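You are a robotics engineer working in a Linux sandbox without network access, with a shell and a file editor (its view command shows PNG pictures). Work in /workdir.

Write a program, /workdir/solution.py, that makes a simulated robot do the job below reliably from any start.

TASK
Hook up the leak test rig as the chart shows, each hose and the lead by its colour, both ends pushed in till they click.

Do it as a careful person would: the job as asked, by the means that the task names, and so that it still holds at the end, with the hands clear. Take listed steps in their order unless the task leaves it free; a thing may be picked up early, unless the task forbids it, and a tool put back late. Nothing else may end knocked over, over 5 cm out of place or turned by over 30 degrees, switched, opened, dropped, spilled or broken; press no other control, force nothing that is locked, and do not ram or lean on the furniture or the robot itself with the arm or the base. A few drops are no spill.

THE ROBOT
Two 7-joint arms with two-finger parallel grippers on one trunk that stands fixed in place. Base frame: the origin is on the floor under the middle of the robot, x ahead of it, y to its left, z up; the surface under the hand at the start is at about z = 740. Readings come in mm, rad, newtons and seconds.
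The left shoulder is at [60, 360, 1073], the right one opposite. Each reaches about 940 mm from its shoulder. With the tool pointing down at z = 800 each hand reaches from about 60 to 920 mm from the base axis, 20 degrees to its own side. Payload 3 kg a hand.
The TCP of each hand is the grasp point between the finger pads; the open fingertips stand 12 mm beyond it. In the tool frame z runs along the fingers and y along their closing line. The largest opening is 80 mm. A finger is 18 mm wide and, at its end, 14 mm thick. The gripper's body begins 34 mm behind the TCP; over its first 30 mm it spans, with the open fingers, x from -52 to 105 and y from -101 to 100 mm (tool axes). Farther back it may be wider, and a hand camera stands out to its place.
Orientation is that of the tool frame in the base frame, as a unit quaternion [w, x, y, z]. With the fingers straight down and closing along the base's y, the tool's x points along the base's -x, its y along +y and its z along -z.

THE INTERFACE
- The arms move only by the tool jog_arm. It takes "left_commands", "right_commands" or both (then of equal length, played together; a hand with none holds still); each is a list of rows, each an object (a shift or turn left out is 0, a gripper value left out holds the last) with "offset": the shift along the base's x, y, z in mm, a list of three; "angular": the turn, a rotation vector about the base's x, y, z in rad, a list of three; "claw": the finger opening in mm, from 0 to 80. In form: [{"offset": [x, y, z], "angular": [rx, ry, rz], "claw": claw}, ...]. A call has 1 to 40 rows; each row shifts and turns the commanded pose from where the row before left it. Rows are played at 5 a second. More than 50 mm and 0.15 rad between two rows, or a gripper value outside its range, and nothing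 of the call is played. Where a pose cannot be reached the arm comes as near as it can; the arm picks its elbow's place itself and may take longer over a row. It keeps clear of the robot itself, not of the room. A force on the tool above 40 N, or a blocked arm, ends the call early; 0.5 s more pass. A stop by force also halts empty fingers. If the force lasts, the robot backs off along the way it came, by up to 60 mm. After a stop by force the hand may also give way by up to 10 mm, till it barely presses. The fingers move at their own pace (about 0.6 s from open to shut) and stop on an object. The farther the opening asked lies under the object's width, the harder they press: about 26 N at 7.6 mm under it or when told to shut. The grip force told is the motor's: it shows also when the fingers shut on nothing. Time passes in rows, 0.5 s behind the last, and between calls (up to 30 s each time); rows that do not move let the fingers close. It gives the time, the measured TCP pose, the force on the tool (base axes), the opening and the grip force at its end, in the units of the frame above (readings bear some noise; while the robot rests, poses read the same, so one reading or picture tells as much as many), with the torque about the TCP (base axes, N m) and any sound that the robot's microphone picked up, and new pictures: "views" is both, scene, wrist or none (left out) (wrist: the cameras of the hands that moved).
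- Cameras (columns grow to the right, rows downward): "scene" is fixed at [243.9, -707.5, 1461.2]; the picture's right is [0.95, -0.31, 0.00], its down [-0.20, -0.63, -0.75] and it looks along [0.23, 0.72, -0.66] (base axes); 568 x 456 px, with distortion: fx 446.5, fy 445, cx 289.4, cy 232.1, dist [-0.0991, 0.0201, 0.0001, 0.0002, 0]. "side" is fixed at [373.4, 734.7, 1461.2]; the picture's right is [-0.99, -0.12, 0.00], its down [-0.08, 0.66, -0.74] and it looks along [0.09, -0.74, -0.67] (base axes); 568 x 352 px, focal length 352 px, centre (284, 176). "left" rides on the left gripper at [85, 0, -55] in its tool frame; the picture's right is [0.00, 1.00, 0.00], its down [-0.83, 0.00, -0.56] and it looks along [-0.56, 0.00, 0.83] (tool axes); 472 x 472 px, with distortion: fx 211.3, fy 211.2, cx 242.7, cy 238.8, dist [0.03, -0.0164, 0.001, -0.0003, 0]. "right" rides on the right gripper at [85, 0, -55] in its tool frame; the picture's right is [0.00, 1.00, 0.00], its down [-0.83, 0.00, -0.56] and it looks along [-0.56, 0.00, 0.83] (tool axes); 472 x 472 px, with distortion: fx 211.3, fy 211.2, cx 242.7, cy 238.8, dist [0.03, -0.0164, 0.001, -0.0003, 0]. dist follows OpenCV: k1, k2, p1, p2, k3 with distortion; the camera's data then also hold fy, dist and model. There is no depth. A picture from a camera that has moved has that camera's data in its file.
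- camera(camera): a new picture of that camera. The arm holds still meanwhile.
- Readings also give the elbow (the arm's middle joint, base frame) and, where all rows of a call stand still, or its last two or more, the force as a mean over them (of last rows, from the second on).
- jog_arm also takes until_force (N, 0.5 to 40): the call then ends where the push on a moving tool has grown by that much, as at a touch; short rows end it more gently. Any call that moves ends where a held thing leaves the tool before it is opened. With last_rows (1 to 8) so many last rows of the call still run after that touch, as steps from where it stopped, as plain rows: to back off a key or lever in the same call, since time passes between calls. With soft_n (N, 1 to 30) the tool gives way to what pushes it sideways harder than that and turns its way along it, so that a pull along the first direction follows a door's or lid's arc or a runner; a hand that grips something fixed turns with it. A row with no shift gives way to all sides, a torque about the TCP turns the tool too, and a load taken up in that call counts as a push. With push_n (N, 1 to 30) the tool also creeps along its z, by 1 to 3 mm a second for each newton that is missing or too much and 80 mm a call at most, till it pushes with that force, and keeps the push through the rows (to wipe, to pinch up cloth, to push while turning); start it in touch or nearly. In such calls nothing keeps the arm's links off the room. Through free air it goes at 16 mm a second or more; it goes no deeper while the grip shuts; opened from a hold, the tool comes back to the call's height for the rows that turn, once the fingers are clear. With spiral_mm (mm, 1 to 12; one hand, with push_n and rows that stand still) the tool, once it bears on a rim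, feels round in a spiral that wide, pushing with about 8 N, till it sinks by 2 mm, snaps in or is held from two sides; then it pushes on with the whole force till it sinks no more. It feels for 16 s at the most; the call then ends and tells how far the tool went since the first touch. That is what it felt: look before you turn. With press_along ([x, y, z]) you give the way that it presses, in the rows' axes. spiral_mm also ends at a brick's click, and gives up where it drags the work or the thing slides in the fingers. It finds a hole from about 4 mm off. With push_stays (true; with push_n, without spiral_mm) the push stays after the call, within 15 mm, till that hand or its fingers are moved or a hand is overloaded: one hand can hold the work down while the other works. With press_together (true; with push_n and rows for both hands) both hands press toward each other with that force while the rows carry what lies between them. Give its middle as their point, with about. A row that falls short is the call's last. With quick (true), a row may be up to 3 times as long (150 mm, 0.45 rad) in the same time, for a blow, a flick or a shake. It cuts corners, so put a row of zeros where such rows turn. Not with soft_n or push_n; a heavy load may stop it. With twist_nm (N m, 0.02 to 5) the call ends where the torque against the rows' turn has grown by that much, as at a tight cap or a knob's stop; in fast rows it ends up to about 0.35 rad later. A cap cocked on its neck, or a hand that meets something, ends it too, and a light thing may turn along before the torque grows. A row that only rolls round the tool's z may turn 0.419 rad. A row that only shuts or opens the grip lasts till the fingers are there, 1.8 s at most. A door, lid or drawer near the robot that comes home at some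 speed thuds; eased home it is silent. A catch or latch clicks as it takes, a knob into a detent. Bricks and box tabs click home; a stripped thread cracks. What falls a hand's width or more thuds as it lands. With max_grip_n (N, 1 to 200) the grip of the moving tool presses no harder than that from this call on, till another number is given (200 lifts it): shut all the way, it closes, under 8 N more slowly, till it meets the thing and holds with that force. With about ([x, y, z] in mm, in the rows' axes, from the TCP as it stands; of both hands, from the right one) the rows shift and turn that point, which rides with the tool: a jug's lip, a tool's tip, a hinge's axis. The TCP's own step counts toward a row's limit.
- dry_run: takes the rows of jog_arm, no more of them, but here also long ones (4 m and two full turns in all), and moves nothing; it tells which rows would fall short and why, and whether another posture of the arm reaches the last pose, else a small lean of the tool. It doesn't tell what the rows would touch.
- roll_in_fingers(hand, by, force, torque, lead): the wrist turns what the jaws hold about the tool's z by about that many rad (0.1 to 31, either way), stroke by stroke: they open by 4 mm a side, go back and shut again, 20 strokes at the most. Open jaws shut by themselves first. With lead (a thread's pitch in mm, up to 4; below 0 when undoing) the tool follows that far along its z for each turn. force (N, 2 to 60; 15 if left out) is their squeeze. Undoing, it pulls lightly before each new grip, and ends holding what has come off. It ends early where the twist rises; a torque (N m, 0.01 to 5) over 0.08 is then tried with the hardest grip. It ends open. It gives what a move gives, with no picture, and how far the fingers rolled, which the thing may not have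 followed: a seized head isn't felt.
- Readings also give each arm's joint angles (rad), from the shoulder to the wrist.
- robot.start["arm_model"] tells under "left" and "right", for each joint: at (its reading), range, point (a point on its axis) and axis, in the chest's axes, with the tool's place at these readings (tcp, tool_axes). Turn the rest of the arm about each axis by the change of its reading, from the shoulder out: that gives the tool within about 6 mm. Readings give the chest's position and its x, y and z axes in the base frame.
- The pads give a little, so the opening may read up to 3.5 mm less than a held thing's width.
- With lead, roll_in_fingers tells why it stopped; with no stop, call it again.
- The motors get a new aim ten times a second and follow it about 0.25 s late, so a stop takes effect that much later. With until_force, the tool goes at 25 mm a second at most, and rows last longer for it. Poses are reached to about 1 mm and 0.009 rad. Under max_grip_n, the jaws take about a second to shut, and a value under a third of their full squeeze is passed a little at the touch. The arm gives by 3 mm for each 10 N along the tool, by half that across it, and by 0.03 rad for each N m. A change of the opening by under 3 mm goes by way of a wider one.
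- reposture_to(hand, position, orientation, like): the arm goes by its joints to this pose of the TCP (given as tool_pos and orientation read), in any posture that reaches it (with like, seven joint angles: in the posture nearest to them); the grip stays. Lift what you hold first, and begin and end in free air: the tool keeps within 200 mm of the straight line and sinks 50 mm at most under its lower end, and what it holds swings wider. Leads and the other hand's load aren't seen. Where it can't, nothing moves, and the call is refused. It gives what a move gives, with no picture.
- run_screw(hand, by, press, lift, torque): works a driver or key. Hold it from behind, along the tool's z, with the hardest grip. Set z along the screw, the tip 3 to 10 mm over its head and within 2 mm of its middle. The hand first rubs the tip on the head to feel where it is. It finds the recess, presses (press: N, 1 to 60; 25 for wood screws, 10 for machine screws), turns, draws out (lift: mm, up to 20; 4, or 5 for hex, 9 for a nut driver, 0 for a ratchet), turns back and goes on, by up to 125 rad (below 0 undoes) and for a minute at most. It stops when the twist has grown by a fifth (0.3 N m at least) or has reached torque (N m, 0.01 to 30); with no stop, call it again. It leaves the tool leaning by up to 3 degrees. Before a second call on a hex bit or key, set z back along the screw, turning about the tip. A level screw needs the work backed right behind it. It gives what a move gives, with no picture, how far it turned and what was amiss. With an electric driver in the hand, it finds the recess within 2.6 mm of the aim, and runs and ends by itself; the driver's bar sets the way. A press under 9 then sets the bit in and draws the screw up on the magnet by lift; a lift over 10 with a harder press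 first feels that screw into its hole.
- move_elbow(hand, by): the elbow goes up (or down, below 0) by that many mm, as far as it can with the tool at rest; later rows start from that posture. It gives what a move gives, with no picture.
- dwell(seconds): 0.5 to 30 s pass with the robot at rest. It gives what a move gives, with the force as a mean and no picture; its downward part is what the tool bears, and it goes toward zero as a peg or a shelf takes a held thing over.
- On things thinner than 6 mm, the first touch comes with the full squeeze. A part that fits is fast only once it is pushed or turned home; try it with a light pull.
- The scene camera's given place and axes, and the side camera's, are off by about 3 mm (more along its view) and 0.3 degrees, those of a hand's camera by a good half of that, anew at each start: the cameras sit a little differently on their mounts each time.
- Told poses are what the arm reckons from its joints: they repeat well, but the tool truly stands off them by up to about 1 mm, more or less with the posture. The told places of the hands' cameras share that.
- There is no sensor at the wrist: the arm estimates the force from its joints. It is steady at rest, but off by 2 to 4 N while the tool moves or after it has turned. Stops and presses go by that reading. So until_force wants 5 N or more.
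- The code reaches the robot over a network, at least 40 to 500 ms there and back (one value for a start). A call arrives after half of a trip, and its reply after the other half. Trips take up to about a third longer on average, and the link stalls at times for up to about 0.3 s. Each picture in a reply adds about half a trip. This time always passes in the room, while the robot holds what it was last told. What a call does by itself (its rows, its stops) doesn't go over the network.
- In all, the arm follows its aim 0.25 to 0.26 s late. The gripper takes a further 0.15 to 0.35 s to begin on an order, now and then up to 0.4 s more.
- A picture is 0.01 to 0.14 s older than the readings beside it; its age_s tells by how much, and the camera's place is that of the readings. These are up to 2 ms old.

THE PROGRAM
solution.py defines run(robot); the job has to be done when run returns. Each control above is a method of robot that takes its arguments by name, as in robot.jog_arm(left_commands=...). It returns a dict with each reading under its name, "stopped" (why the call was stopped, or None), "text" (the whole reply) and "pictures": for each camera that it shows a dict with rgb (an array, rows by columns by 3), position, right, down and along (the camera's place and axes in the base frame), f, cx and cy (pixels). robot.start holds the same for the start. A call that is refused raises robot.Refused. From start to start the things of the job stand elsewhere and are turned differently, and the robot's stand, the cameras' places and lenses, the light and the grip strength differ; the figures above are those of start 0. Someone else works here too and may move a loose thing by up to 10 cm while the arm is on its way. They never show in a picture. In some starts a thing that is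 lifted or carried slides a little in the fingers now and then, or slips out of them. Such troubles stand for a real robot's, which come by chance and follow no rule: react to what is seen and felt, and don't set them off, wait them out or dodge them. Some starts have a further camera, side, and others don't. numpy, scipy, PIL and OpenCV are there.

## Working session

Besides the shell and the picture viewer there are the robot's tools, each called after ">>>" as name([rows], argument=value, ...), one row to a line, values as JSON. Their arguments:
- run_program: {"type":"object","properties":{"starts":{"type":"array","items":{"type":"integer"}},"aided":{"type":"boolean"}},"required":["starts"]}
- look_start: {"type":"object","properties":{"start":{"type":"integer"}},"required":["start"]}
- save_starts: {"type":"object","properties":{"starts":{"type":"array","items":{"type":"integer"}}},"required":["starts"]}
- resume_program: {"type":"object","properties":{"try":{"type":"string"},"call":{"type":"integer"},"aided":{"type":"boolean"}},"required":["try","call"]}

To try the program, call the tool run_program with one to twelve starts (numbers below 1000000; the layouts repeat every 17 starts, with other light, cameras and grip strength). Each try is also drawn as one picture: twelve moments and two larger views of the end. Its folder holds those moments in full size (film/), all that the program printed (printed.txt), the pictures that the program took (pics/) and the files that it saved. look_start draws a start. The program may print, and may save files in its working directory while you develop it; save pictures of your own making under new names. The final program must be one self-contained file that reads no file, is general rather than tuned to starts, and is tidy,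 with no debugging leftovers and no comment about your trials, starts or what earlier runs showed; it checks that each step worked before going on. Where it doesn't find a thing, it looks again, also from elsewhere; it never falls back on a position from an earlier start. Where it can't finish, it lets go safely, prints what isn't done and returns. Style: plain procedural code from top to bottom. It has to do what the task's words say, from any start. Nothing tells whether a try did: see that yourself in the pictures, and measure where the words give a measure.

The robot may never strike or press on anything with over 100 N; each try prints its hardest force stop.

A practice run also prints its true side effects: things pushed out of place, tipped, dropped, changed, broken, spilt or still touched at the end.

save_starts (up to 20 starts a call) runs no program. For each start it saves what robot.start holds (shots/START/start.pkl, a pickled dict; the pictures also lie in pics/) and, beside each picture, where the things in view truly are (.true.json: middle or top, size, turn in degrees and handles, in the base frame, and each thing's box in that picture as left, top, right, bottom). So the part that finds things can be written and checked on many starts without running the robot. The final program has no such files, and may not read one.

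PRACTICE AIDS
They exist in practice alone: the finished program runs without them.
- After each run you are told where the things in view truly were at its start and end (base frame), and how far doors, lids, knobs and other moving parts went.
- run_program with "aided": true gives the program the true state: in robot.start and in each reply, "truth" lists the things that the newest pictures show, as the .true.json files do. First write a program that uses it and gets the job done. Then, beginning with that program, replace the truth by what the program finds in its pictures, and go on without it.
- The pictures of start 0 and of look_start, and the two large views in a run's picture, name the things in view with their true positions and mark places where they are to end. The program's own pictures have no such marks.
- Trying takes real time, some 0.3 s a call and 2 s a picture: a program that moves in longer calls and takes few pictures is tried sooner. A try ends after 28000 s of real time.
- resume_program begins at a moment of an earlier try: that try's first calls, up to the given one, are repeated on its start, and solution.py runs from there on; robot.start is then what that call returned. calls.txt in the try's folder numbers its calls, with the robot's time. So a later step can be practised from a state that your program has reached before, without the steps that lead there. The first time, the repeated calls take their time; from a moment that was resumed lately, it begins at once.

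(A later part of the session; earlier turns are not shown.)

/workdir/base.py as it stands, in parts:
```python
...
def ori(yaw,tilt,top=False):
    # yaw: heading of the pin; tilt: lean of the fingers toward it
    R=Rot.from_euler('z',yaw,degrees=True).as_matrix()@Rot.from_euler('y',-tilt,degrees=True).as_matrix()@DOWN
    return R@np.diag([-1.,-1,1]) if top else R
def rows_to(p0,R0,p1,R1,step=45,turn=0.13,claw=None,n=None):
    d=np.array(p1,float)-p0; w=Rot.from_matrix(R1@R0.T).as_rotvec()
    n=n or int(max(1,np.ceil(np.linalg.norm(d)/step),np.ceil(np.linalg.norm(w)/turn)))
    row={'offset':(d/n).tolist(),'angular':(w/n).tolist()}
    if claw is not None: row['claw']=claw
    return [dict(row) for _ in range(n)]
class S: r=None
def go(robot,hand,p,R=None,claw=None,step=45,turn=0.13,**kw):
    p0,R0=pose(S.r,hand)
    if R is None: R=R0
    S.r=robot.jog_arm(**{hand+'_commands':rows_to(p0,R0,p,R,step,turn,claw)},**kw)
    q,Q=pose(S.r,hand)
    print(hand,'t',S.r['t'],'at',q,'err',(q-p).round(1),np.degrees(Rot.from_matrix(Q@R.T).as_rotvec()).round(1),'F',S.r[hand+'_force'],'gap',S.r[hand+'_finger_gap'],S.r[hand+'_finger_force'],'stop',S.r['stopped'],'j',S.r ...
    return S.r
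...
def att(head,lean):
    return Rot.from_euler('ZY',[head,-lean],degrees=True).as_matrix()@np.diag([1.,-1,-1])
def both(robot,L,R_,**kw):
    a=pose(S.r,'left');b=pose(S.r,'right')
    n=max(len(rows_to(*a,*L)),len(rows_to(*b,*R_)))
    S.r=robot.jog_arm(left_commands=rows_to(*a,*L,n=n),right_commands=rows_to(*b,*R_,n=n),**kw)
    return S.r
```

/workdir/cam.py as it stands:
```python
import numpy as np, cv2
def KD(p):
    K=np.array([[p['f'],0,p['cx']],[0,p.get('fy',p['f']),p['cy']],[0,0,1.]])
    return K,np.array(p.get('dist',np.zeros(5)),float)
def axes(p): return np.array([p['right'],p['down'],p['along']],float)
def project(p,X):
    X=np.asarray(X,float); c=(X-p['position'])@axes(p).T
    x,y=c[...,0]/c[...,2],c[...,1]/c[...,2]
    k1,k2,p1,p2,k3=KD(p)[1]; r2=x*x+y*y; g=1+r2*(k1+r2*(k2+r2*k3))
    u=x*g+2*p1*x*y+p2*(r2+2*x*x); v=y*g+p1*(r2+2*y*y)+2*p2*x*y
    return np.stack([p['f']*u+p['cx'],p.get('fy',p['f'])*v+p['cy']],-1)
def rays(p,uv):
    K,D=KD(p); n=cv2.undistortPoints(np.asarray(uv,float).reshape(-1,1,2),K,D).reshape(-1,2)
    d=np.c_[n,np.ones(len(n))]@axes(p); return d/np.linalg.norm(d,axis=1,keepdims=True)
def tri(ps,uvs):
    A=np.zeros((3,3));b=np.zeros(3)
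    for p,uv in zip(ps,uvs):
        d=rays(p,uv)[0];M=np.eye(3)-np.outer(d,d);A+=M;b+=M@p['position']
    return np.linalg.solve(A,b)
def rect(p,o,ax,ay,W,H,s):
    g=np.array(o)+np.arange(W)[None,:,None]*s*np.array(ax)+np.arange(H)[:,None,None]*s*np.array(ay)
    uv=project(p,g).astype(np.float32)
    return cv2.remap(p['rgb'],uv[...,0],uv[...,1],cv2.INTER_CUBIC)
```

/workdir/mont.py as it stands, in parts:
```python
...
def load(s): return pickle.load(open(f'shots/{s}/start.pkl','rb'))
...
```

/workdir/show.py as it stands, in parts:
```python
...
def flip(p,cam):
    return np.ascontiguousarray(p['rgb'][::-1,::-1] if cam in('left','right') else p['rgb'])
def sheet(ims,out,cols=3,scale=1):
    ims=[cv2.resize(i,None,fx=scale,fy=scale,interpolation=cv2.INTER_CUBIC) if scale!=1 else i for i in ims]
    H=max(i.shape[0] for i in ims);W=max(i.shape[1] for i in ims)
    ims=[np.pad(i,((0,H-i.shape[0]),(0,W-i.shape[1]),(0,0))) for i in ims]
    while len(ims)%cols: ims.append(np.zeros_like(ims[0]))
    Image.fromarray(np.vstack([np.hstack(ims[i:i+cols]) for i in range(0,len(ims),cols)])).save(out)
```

```bash
cd /workdir
cat > ports.py <<'E'
import numpy as np, cv2
from cam import *
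def sample(img,uv):
    uv=uv.astype(np.float32); sh=uv.shape[:-1]
    n=uv.size//2; pad=(-n)%1000
    f=np.vstack([uv.reshape(-1,2),np.zeros((pad,2),np.float32)]).reshape(-1,1000,2)
    out=cv2.remap(img,f[...,0],f[...,1],cv2.INTER_LINEAR,borderMode=cv2.BORDER_CONSTANT)
    return out.reshape(-1,*img.shape[2:])[:n].reshape(*sh,*img.shape[2:])
def ring_model():
    pts=[];lum=[];yel=[]
    for r,n,l,y in ((0,1,0,0),(2,4,.1,.1),(6.3,12,.75,1),(10.3,12,.3,.2),(14.5,12,1,0)):
        for k in range(n):
            a=2*np.pi*(k+.5)/n; pts.append((0,r*np.cos(a),r*np.sin(a)));lum.append(l);yel.append(y)
    return np.array(pts),np.array(lum),np.array(yel)
RING,RL,RY=ring_model()
def ncc(v,t,floor):
    v=v-v.mean(-1,keepdims=True);t=(t-t.mean());t=t/np.linalg.norm(t)
    return (v@t)/np.sqrt((v*v).sum(-1)+floor**2*len(t))
def ring_score(p,C):
    im=np.log(p['rgb'].astype(np.float32)+12)
    f=np.dstack([im.mean(2),(im[...,0]+im[...,1])/2-im[...,2]])
    v=sample(f,project(p,C[...,None,:]+RING))
    return .5*ncc(v[...,0],RL,.04)+.5*ncc(v[...,1],RY,.04)
if __name__=='__main__':
    import pickle,glob,time
    from show import *
    ims=[]
    for s in range(17,26):
        L=pickle.load(open(f'runs/007_start{s}/log.pkl','rb'));P=[r['pictures'][c] for n,c,r in L]
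        t=time.time()
        xs=np.arange(450,850,2.);ys=np.arange(-600,600,2.)
        C=np.stack(np.meshgrid(xs,ys,[790.],indexing='ij'),-1)[:,:,0]
        sc=np.max([ring_score(p,C) for p in P],0)
        pk=(sc==cv2.dilate(sc,np.ones((15,15))))&(sc>.3)
        I=np.argwhere(pk);I=I[np.argsort(-sc[pk])][:13]
        print(s,round(time.time()-t,1),sorted([(int(ys[j]),int(xs[i]),round(float(sc[i,j]),2)) for i,j in I])[::-1])
        ims+=[flip(p,'left')[50:] for p in P]
    sheet(ims[:12],'v/a.png',4,.85)
E
python3 ports.py
```

```text
17 2.2 [(296, 610, 0.64), (180, 608, 0.68), (82, 506, 0.37), (72, 608, 0.66), (26, 610, 0.64), (-24, 608, 0.64), (-72, 608, 0.67), (-86, 472, 0.37), (-120, 608, 0.74), (-226, 608, 0.71), (-278, 608, 0.64), (-326, 510, 0.54), (-330, 608, 0.68)]
18 1.6 [(248, 664, 0.55), (132, 660, 0.65), (56, 458, 0.42), (24, 662, 0.6), (-4, 454, 0.45), (-24, 662, 0.63), (-72, 662, 0.61), (-124, 666, 0.58), (-168, 660, 0.66), (-276, 662, 0.66), (-328, 662, 0.59), (-380, 662, 0.54), (-404, 556, 0.53)]
19 1.9 [(200, 660, 0.6), (84, 660, 0.56), (-24, 660, 0.53), (-52, 570, 0.4), (-72, 660, 0.55), (-108, 576, 0.5), (-120, 660, 0.57), (-168, 660, 0.53), (-214, 656, 0.58), (-324, 664, 0.59), (-376, 664, 0.52), (-428, 664, 0.51), (-508, 476, 0.45)]
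20 1.3 [(302, 838, 0.41), (250, 510, 0.7), (134, 510, 0.71), (82, 838, 0.43), (66, 836, 0.42), (26, 508, 0.71), (-22, 508, 0.7), (-70, 508, 0.72), (-120, 508, 0.73), (-168, 508, 0.76), (-276, 508, 0.74), (-328, 508, 0.7), (-380, 508, 0.69)]
21 1.2 [(402, 512, 0.78), (286, 512, 0.78), (176, 510, 0.78), (128, 510, 0.66), (80, 510, 0.72), (32, 510, 0.77), (-16, 510, 0.76), (-34, 666, 0.33), (-52, 476, 0.36), (-122, 510, 0.76), (-174, 510, 0.76), (-226, 510, 0.76), (-526, 832, 0.39)]
22 1.2 [(250, 608, 0.65), (134, 608, 0.66), (26, 608, 0.66), (-8, 498, 0.4), (-22, 608, 0.64), (-68, 606, 0.6), (-70, 504, 0.37), (-116, 608, 0.64), (-164, 608, 0.68), (-274, 608, 0.68), (-326, 608, 0.62), (-378, 608, 0.58), (-480, 484, 0.43)]
23 1.1 [(350, 510, 0.74), (234, 510, 0.74), (124, 510, 0.72), (76, 508, 0.73), (28, 508, 0.71), (-20, 508, 0.72), (-68, 510, 0.73), (-172, 508, 0.63), (-224, 508, 0.7), (-276, 508, 0.68), (-586, 452, 0.31)]
24 1.4 [(398, 660, 0.63), (282, 658, 0.63), (174, 658, 0.64), (128, 658, 0.61), (80, 658, 0.61), (32, 658, 0.59), (-6, 474, 0.37), (-16, 658, 0.68), (-58, 498, 0.46), (-122, 658, 0.67), (-172, 656, 0.63), (-222, 656, 0.64), (-318, 492, 0.54)]
25 1.1 [(348, 482, 0.45), (300, 712, 0.53), (188, 706, 0.64), (100, 492, 0.45), (78, 706, 0.64), (30, 706, 0.62), (-18, 706, 0.64), (-66, 706, 0.63), (-114, 706, 0.67), (-222, 706, 0.7), (-274, 704, 0.66), (-314, 516, 0.55), (-326, 706, 0.67)]
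```

View /workdir/v/a.png

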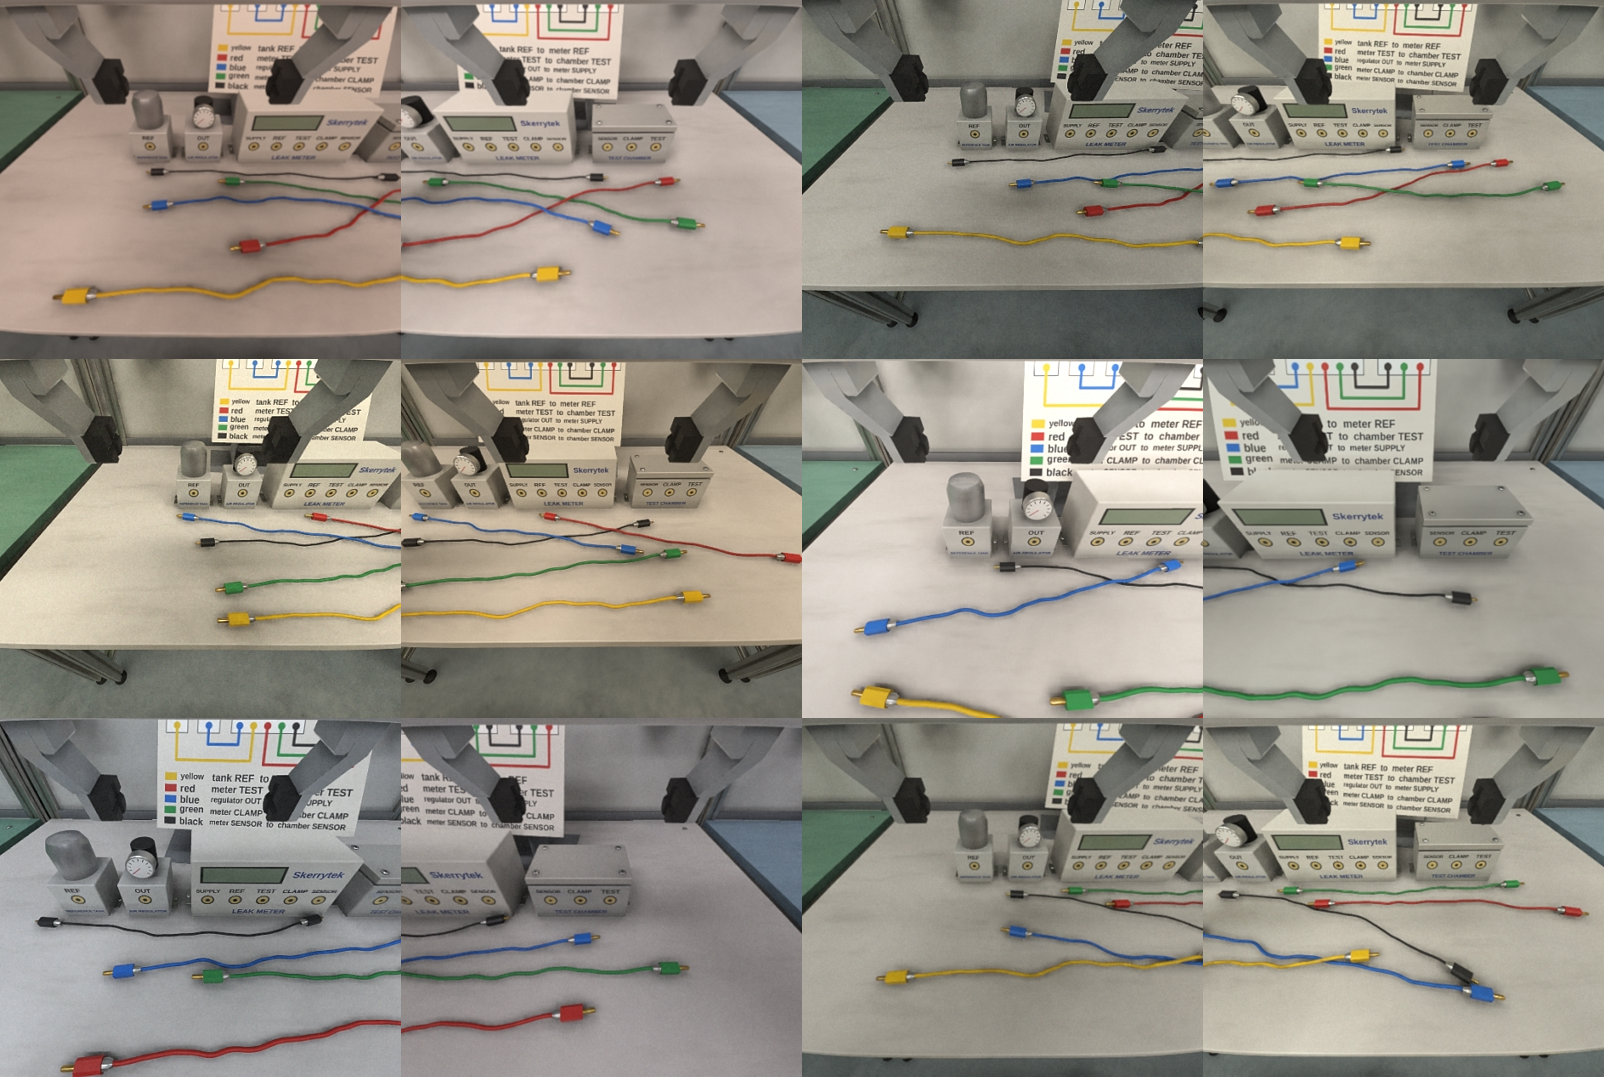

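```bash
cd /workdir
cat > e7.py <<'E'
def path(ps):
    rows=[]
    for (p0,h0,l0),(p1,h1,l1) in zip(ps,ps[1:]):
        n=int(max(1,np.ceil(abs(h1-h0)/45)))
        for k in range(n):
            a,b=k/n,(k+1)/n
            rows+=rows_to(np.array(p0)*(1-a)+np.array(p1)*a,att(h0+(h1-h0)*a,l0+(l1-l0)*a),np.array(p0)*(1-b)+np.array(p1)*b,att(h0+(h1-h0)*b,l0+(l1-l0)*b),n=1)
    return rows
def run(robot):
    S.r=robot.start
    both(robot,([400,400,1000],att(90,30)),([400,-500,1000],att(180,0)))
    go(robot,'left',[400,350,1000],att(0,35))
    home=([400,350,1000],0,35)
    seen=set()
    for h in (180,135,90,45,0,-45,-90,-135):
        print('head',h)
        for x in (300,450,600):
            line=''
            for y in (600,400,200,100,0,-100,-200):
                ps=[home,([x,y,900],h,35),([x,y,756],h,35),([x,y,830],h,35),([560,150,830],0,35),([640,150,799],0,35)]
                try:
                    d=robot.dry_run(left_commands=path(ps))['text']
                except robot.Refused as e: d='REF '+str(e)
                k='ok' if 'fall short:' not in d and 'REF' not in d else 'str' if 'stretched' in d else 'oth'
                key=d[d.find('(row')+7:][:25] if k!='ok' else d
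                if key not in seen: seen.add(key); print('   ',h,x,y,d)
                line+='%4s'%k
            print(x,line)
E
cat base.py e7.py > solution.py
```

```text
(no output)
```

>>> run_program(starts=[8])

```text
start 8: the program ran to its end; ended at 21 s after 170 calls; force stops 0; side effects: none; picture: runs/008_start8/film.png
truly, at the start (base frame, mm): yellow hose middle [493.0, 133.0, 744.0]; yellow coupling middle [514.0, 377.0, 747.0], turned -72.0 degrees; yellow coupling middle [471.0, -111.0, 747.0], turned -140.0 degrees; red hose middle [544.0, -92.0, 744.0]; red coupling middle [530.0, 152.0, 747.0], turned -67.0 degrees; red coupling middle [558.0, -337.0, 747.0], turned -105.0 degrees; blue hose middle [697.0, 204.0, 744.0]; blue coupling middle [703.0, 449.0, 747.0], turned -143.0 degrees; blue coupling middle [691.0, -41.0, 747.0], turned -45.0 degrees; green hose middle [589.0, -183.0, 744.0]; green coupling middle [577.0, 62.0, 747.0], turned -76.0 degrees; green coupling middle [602.0, -428.0, 747.0], turned -70.0 degrees; black lead middle [632.0, -4.0, 743.0]; black plug middle [642.0, 238.0, 747.0], turned -109.0 degrees; black plug middle [622.0, -246.0, 747.0], turned -88.0 degrees; hook-up chart middle [985.0, -71.0, 920.0], turned -103.0 degrees
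truly, at the end (base frame, mm): yellow hose middle [493.0, 133.0, 744.0]; yellow coupling middle [514.0, 377.0, 747.0], turned -72.0 degrees; yellow coupling middle [471.0, -111.0, 747.0], turned -140.0 degrees; red hose middle [544.0, -92.0, 744.0]; red coupling middle [530.0, 152.0, 747.0], turned -67.0 degrees; red coupling middle [558.0, -337.0, 747.0], turned -105.0 degrees; blue hose middle [697.0, 204.0, 744.0]; blue coupling middle [703.0, 449.0, 747.0], turned -143.0 degrees; blue coupling middle [691.0, -41.0, 747.0], turned -45.0 degrees; green hose middle [589.0, -183.0, 744.0]; green coupling middle [577.0, 62.0, 747.0], turned -76.0 degrees; green coupling middle [602.0, -428.0, 747.0], turned -70.0 degrees; black lead middle [632.0, -4.0, 743.0]; black plug middle [642.0, 238.0, 747.0], turned -109.0 degrees; black plug middle [622.0, -246.0, 747.0], turned -88.0 degrees
k  ok str
head 135
    135 300 400 left hand would fall short: row 1, 2, 3, 4, 5, 6, 7, 8 (row 1: the arm would meet the robot's body; short by 43.0 mm and 0.663 rad; another posture of the arm reaches the last pose)
300   ok oth  ok  ok  ok  ok  ok
450   ok  ok  ok  ok  ok  ok  ok
600   ok  ok  ok  ok  ok str str
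head 90
    90 300 600 left hand would fall short: row 1, 2 (row 1: joint 2, 4 at its end (1 is at the shoulder); short by 138.0 mm and 0.768 rad; another posture of the arm reaches the last pose)
300  oth oth oth oth  ok  ok oth
450   ok  ok  ok  ok  ok  ok  ok
600   ok  ok  ok  ok  ok str str
head 45
    45 300 600 left hand would fall short: row 1, 2, 3, 4 (row 1: joint 4 at its end (1 is at the shoulder); short by 283.0 mm and 0.785 rad; another posture of the arm reaches the last pose)
300  oth oth oth oth oth oth oth
450   ok  ok  ok  ok  ok  ok  ok
600   ok  ok  ok  ok  ok  ok str
head 0
300  oth oth oth oth oth oth oth
    0 450 600 left hand would fall short: row 1, 2, 3, 4 (row 1: joint 2, 4, 7 at its end (1 is at the shoulder); short by 247.0 mm and 0.0 rad; another posture of the arm reaches the last pose)
    0 450 400 left hand would fall short: row 1, 2, 3 (row 1: joint 2, 7 at its end (1 is at the shoulder); short by 63.0 mm and 0.0 rad; another posture of the arm reaches the last pose)
450  oth oth  ok  ok  ok  ok  ok
600   ok oth  ok  ok  ok  ok  ok
head -45
300  oth oth oth oth oth oth oth
    -45 450 200 left hand would fall short: row 2, 3, 4 (row 2: joint 6 at its end (1 is at the shoulder); short by 105.0 mm and 0.0 rad; another posture of the arm reaches the last pose)
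450  oth oth oth oth oth  ok  ok
    -45 600 400 left hand would fall short: row 4, 5 (row 4: joint 1, 7 at its end (1 is at the shoulder); short by 138.0 mm and 0.419 rad; another posture of the arm reaches the last pose)
600  oth oth  ok oth oth  ok  ok
head -90
300  oth oth oth oth oth oth oth
    -90 450 600 left hand would fall short: row 1, 2, 3, 4, 5, 6 (row 1: joint 4, 7 at its end (1 is at the shoulder); short by 130.0 mm and 0.75 rad; another posture of the arm reaches the last pose)
450  oth oth oth oth oth oth oth
600  oth oth oth  ok  ok  ok oth
head -135
300  oth oth oth oth oth oth oth
    -135 450 -200 left hand would fall short: row 3, 4, 5 (row 3: joint 1, 2, 7 at its end (1 is at the shoulder); short by 4.0 mm and 0.017 rad; another posture of the arm reaches the last pose)
450  oth oth oth oth oth oth oth
600  oth oth oth oth oth oth oth
```

```bash
cd /workdir; cat runs/008_start8/printed.txt | cut -c1-250
```

```text
left t 7.7 at [ 401.8  362.3 1001.2] err [ 1.8 12.3  1.2] [-0.6  1.1 20.7] F [-0.8, 10.8, 1.3] gap 80.1 0.0 stop None j [-0.855, -1.716, 1.337, 3.033, 1.587, 1.196, -3.55]
head 180
    180 300 600 every row is in reach
300   ok  ok  ok  ok  ok  ok  ok
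450   ok  ok  ok  ok  ok  ok  ok
    180 600 -200 left hand would fall short: row 4, 5, 6, 7, 8 (row 4: the arm is stretched; short by 74.0 mm and 0.384 rad; another posture of the arm reaches the last pose)
600   ok  ok  ok  ok  ok  ok str
head 135
    135 300 400 left hand would fall short: row 1, 2, 3, 4, 5, 6, 7, 8 (row 1: the arm would meet the robot's body; short by 43.0 mm and 0.663 rad; another posture of the arm reaches the last pose)
300   ok oth  ok  ok  ok  ok  ok
450   ok  ok  ok  ok  ok  ok  ok
600   ok  ok  ok  ok  ok str str
head 90
    90 300 600 left hand would fall short: row 1, 2 (row 1: joint 2, 4 at its end (1 is at the shoulder); short by 138.0 mm and 0.768 rad; another posture of the arm reaches the last pose)
300  oth oth oth oth  ok  ok oth
450   ok  ok  ok  ok  ok  ok  ok
600   ok  ok  ok  ok  ok str str
head 45
    45 300 600 left hand would fall short: row 1, 2, 3, 4 (row 1: joint 4 at its end (1 is at the shoulder); short by 283.0 mm and 0.785 rad; another posture of the arm reaches the last pose)
300  oth oth oth oth oth oth oth
450   ok  ok  ok  ok  ok  ok  ok
600   ok  ok  ok  ok  ok  ok str
head 0
300  oth oth oth oth oth oth oth
    0 450 600 left hand would fall short: row 1, 2, 3, 4 (row 1: joint 2, 4, 7 at its end (1 is at the shoulder); short by 247.0 mm and 0.0 rad; another posture of the arm reaches the last pose)
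    0 450 400 left hand would fall short: row 1, 2, 3 (row 1: joint 2, 7 at its end (1 is at the shoulder); short by 63.0 mm and 0.0 rad; another posture of the arm reaches the last pose)
450  oth oth  ok  ok  ok  ok  ok
600   ok oth  ok  ok  ok  ok  ok
head -45
300  oth oth oth oth oth oth oth
    -45 450 200 left hand would fall short: row 2, 3, 4 (row 2: joint 6 at its end (1 is at the shoulder); short by 105.0 mm and 0.0 rad; another posture of the arm reaches the last pose)
450  oth oth oth oth oth  ok  ok
    -45 600 400 left hand would fall short: row 4, 5 (row 4: joint 1, 7 at its end (1 is at the shoulder); short by 138.0 mm and 0.419 rad; another posture of the arm reaches the last pose)
600  oth oth  ok oth oth  ok  ok
head -90
300  oth oth oth oth oth oth oth
    -90 450 600 left hand would fall short: row 1, 2, 3, 4, 5, 6 (row 1: joint 4, 7 at its end (1 is at the shoulder); short by 130.0 mm and 0.75 rad; another posture of the arm reaches the last pose)
450  oth oth oth oth oth oth oth
600  oth oth oth  ok  ok  ok oth
head -135
300  oth oth oth oth oth oth oth
    -135 450 -200 left hand would fall short: row 3, 4, 5 (row 3: joint 1, 2, 7 at its end (1 is at the shoulder); short by 4.0 mm and 0.017 rad; another posture of the arm reaches the last pose)
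450  oth oth oth oth oth oth oth
600  oth oth oth oth oth oth oth
```

```bash
cd /workdir; cat > kin.py <<'E'
import numpy as np, pickle
from scipy.spatial.transform import Rotation as Rot
from base import att, ori
ST=pickle.load(open('shots/0/start.pkl','rb'))
def rotm(a,t):
    K=np.array([[0,-a[2],a[1]],[a[2],0,-a[0]],[-a[1],a[0],0]])
    return np.eye(3)+np.sin(t)*K+(1-np.cos(t))*K@K
def fk(hand,q,st=ST):
    m=st['arm_model'][hand];R=np.eye(3);t=np.array(st['chest position'],float);A=[];P=[]
    for a,p,d in zip(np.array(m['axis']),np.array(m['point']),q-np.array(m['at'])):
        a=a/np.linalg.norm(a);A.append(R@a);P.append(R@p+t)
        Q=rotm(a,d);t=t+R@(p-Q@p);R=R@Q
    p=R@m['tcp']+t;A=np.array(A);P=np.array(P)
    J=np.vstack([np.cross(A,p-P).T/1000,A.T])
    return p,R@np.array(m['tool_axes']).T,J,P
def track(hand,q,p1,R1,n=30,null=None,W=np.ones(7)):
    p0,R0,_,_=fk(hand,q);w=Rot.from_matrix(R1@R0.T).as_rotvec()
    for k in list(range(1,n+1))+[n]*3:
        pt=p0+(np.array(p1)-p0)*k/n;Rt=Rot.from_rotvec(w*k/n).as_matrix()@R0
        p,R,J,_=fk(hand,q);e=np.r_[(pt-p)/1000,Rot.from_matrix(Rt@R.T).as_rotvec()]
        Ji=(W[:,None]*J.T)@np.linalg.inv(J@(W[:,None]*J.T)+1e-6*np.eye(6))
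        q=q+Ji@e
        if null: q=q+(np.eye(7)-Ji@J)@null(q)
    return q
if __name__=='__main__':
    np.set_printoptions(precision=2,suppress=True,linewidth=200)
    q0=np.array(ST['left_joint angles'])
    seqs=[[([520,250,880],ori(0,20),[0.182, 0.103, -0.047, 2.646, -0.712, 0.063, 0.836]),([520,170,880],ori(0,20),[0.337, 0.157, -0.03, 2.55, -0.806, 0.141, 1.096]),([520,60,880],ori(0,20),[0.483, 0.257, 0.059, 2.367, -0.75, 0.284, 1.239]),([520,-40,880],ori(0,20),[0.593, 0.391, 0.12, 2.143, -0.689, 0.426, 1.306]),([560,60,830],ori(0,20),[0.496, 0.452, -0.002, 2.222, -0.798, 0.227, 1.255]),([419,160,900],ori(0,0),[0.157, -0.089, 0.36, 2.691, 0.068, 0.532, 0.454]),([419,123,800],ori(0,0),[0.251, 0.279, 0.272, 2.606, -0.288, 0.279, 0.794])],
    [([492,262,947],att(96.8,35),[0.232, 0.051, 0.182, 2.351, -0.579, 1.15, -0.688]),([492,262,807],att(96.8,35),[0.243, 0.384, 0.134, 2.328, -0.763, 0.925, -0.452]),([492,262,757],att(96.8,35),[0.253, 0.517, 0.106, 2.285, -0.827, 0.848, -0.38]),([492,262,837],att(96.8,35),[0.234, 0.302, 0.152, 2.351, -0.723, 0.962, -0.506]),([514,184,828],att(0,35),[0.18, 0.304, 0.124, 2.403, -2.234, 0.257, -0.661]),([564,184,799],att(0,35),[0.161, 0.473, 0.108, 2.224, -2.238, 0.237, -0.707])]]
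    for seq in seqs:
        q=q0
        for p,R,qt in seq:
            qq=track('left',q,p,R);print(qq,np.array(qt),(qq-qt));q=np.array(qt)
E
python3 kin.py
```

```text
[ 0.09  0.11  0.03  2.64 -0.77  0.07  0.88] [ 0.18  0.1  -0.05  2.65 -0.71  0.06  0.84] [-0.09  0.    0.08 -0.01 -0.06  0.    0.05]
[ 0.33  0.15 -0.01  2.55 -0.78  0.15  1.07] [ 0.34  0.16 -0.03  2.55 -0.81  0.14  1.1 ] [-0.01 -0.    0.02  0.    0.03  0.01 -0.03]
[ 0.48  0.26  0.07  2.37 -0.74  0.29  1.23] [ 0.48  0.26  0.06  2.37 -0.75  0.28  1.24] [-0.01  0.    0.01  0.    0.01  0.   -0.01]
[ 0.59  0.39  0.12  2.14 -0.69  0.43  1.31] [ 0.59  0.39  0.12  2.14 -0.69  0.43  1.31] [-0.    0.    0.   -0.   -0.01  0.    0.01]
[ 0.49  0.45 -0.    2.22 -0.81  0.22  1.26] [ 0.5   0.45 -0.    2.22 -0.8   0.23  1.25] [-0.   -0.    0.    0.   -0.01 -0.    0.01]
[ 0.17 -0.09  0.34  2.69  0.06  0.54  0.47] [ 0.16 -0.09  0.36  2.69  0.07  0.53  0.45] [ 0.02 -0.   -0.02 -0.   -0.01  0.01  0.01]
[ 0.26  0.28  0.27  2.61 -0.27  0.28  0.78] [ 0.25  0.28  0.27  2.61 -0.29  0.28  0.79] [ 0.01  0.   -0.   -0.    0.01 -0.   -0.01]
[ 0.23  0.05  0.18  2.35 -0.58  1.15 -0.68] [ 0.23  0.05  0.18  2.35 -0.58  1.15 -0.69] [ 0.  0. -0. -0. -0.  0.  0.]
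[ 0.24  0.38  0.13  2.33 -0.76  0.92 -0.46] [ 0.24  0.38  0.13  2.33 -0.76  0.93 -0.45] [-0.   -0.    0.    0.    0.   -0.01 -0.  ]
[ 0.26  0.52  0.11  2.28 -0.83  0.85 -0.38] [ 0.25  0.52  0.11  2.29 -0.83  0.85 -0.38] [ 0. -0.  0. -0. -0.  0.  0.]
[ 0.23  0.3   0.15  2.35 -0.72  0.96 -0.5 ] [ 0.23  0.3   0.15  2.35 -0.72  0.96 -0.51] [-0.  0. -0. -0.  0. -0.  0.]
[ 0.18  0.3   0.12  2.4  -2.23  0.25 -0.67] [ 0.18  0.3   0.12  2.4  -2.23  0.26 -0.66] [ 0.    0.   -0.   -0.    0.   -0.   -0.01]
[ 0.16  0.47  0.11  2.23 -2.25  0.24 -0.7 ] [ 0.16  0.47  0.11  2.22 -2.24  0.24 -0.71] [ 0.   -0.    0.    0.   -0.01  0.    0.01]
```

```bash
cd /workdir
cat > map1.py <<'E'
from kin import *
import sys
rng=np.array(ST['arm_model']['left']['range'])
def walk(hand,q,ps):
    worst=(9,-1)
    for (p0,h0,l0),(p1,h1,l1) in zip(ps,ps[1:]):
        p0=np.array(p0,float);p1=np.array(p1,float)
        n=int(max(1,abs(h1-h0)/6,abs(l1-l0)/6,np.linalg.norm(p1-p0)/25))
        for k in list(range(1,n+1)):
            a=k/n;pt=p0+(p1-p0)*a;Rt=att(h0+(h1-h0)*a,l0+(l1-l0)*a)
            for it in range(2):
                p,R,J,_=fk(hand,q);e=np.r_[(pt-p)/1000,Rot.from_matrix(Rt@R.T).as_rotvec()]
                q=q+J.T@np.linalg.solve(J@J.T+1e-5*np.eye(6),e)
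            m=np.minimum(q-rng[:,0],rng[:,1]-q); m[3]=min(m[3],q[3]-.7)
            if m.min()<worst[0]: worst=(m.min(),int(m.argmin())+1 if q[3]>.8 else 'S')
            if worst[0]<0: return q,worst
    return q,worst
if __name__=='__main__':
  q0=np.array(ST['left_joint angles'])
  for face in (509,709):
    home=([face-130,200,1000],180,0)
    q1=track('left',q0,home[0],att(180,0))
    for port in (400,250,-50 if face<600 else -216):
      print('face',face,'port',port,' cols y=600..-200; rows D=290,210,130')
      for D in (290,210,130):
        line=''
        for h in (170,130,90,50,10,-40,-90):
            line+=' |h%d '%h
            for y in (600,500,400,300,200,100,0,-100,-200):
                x=face-D
                ps=[home,([x,y,850],h,38),([x,y,756],h,38),([x,y,820],h,38),([face-110,port,820],0,38),([face-19,port,799],0,38)]
                q,w=walk('left',q1,ps)
                line+='.' if w[0]>.05 else str(w[1])
        print(D,line)
E
time python3 map1.py
```

```text
face 509 port 400  cols y=600..-200; rows D=290,210,130
290  |h170 555555555 |h130 544455555 |h90 444445555 |h50 444445555 |h10 444445555 |h-40 444444555 |h-90 444444555
210  |h170 555555555 |h130 555555555 |h90 544555555 |h50 444455555 |h10 444445555 |h-40 444445555 |h-90 444445555
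130  |h170 555555555 |h130 555555555 |h90 555555555 |h50 555555555 |h10 555555555 |h-40 544555555 |h-90 44455555.
face 509 port 250  cols y=600..-200; rows D=290,210,130
290  |h170 4444..... |h130 4444..... |h90 4444..... |h50 44444.... |h10 44444.... |h-40 444444... |h-90 44444455.
210  |h170 ......... |h130 ......... |h90 .44...... |h50 4444..... |h10 44444.... |h-40 444445... |h-90 44444555.
130  |h170 ......... |h130 ......... |h90 ......... |h50 5........ |h10 555...... |h-40 544555... |h-90 44455555.
face 509 port -50  cols y=600..-200; rows D=290,210,130
290  |h170 4444..... |h130 4444..... |h90 4444..... |h50 44444.... |h10 44444.... |h-40 444444... |h-90 44444455.
210  |h170 ......... |h130 ......... |h90 444...... |h50 4444..... |h10 44444.... |h-40 444445... |h-90 44444555.
130  |h170 ......... |h130 ......... |h90 ......... |h50 5........ |h10 555...... |h-40 544555... |h-90 44455555.
face 709 port 400  cols y=600..-200; rows D=290,210,130
290  |h170 555555555 |h130 55555555S |h90 555555555 |h50 555555555 |h10 555555555 |h-40 555555555 |h-90 7755555.6
210  |h170 55555555S |h130 55555555S |h90 55555555S |h50 555555555 |h10 555555555 |h-40 555555555 |h-90 777655666
130  |h170 5555555SS |h130 5555555SS |h90 5555555SS |h50 55555555S |h10 555555555 |h-40 75555..55 |h-90 777777777
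face 709 port 250  cols y=600..-200; rows D=290,210,130
290  |h170 ......... |h130 ........S |h90 ......... |h50 ......... |h10 555...... |h-40 555555... |h-90 7755555.6
210  |h170 ........S |h130 ........S |h90 ........S |h50 ......... |h10 555...... |h-40 555555... |h-90 777655666
130  |h170 .......SS |h130 .......SS |h90 .......SS |h50 ........S |h10 555...... |h-40 75555.... |h-90 777777777
face 709 port -216  cols y=600..-200; rows D=290,210,130
290  |h170 ........S |h130 ........S |h90 ......... |h50 ......... |h10 555...... |h-40 555555... |h-90 7755555..
210  |h170 .......SS |h130 ........S |h90 ........S |h50 ......... |h10 555...... |h-40 555555... |h-90 7776556..
130  |h170 ......SSS |h130 .......SS |h90 .......SS |h50 ........S |h10 555...... |h-40 75555.... |h-90 777777777
real	0m36.450s
user	0m36.556s
sys	0m0.074s
```

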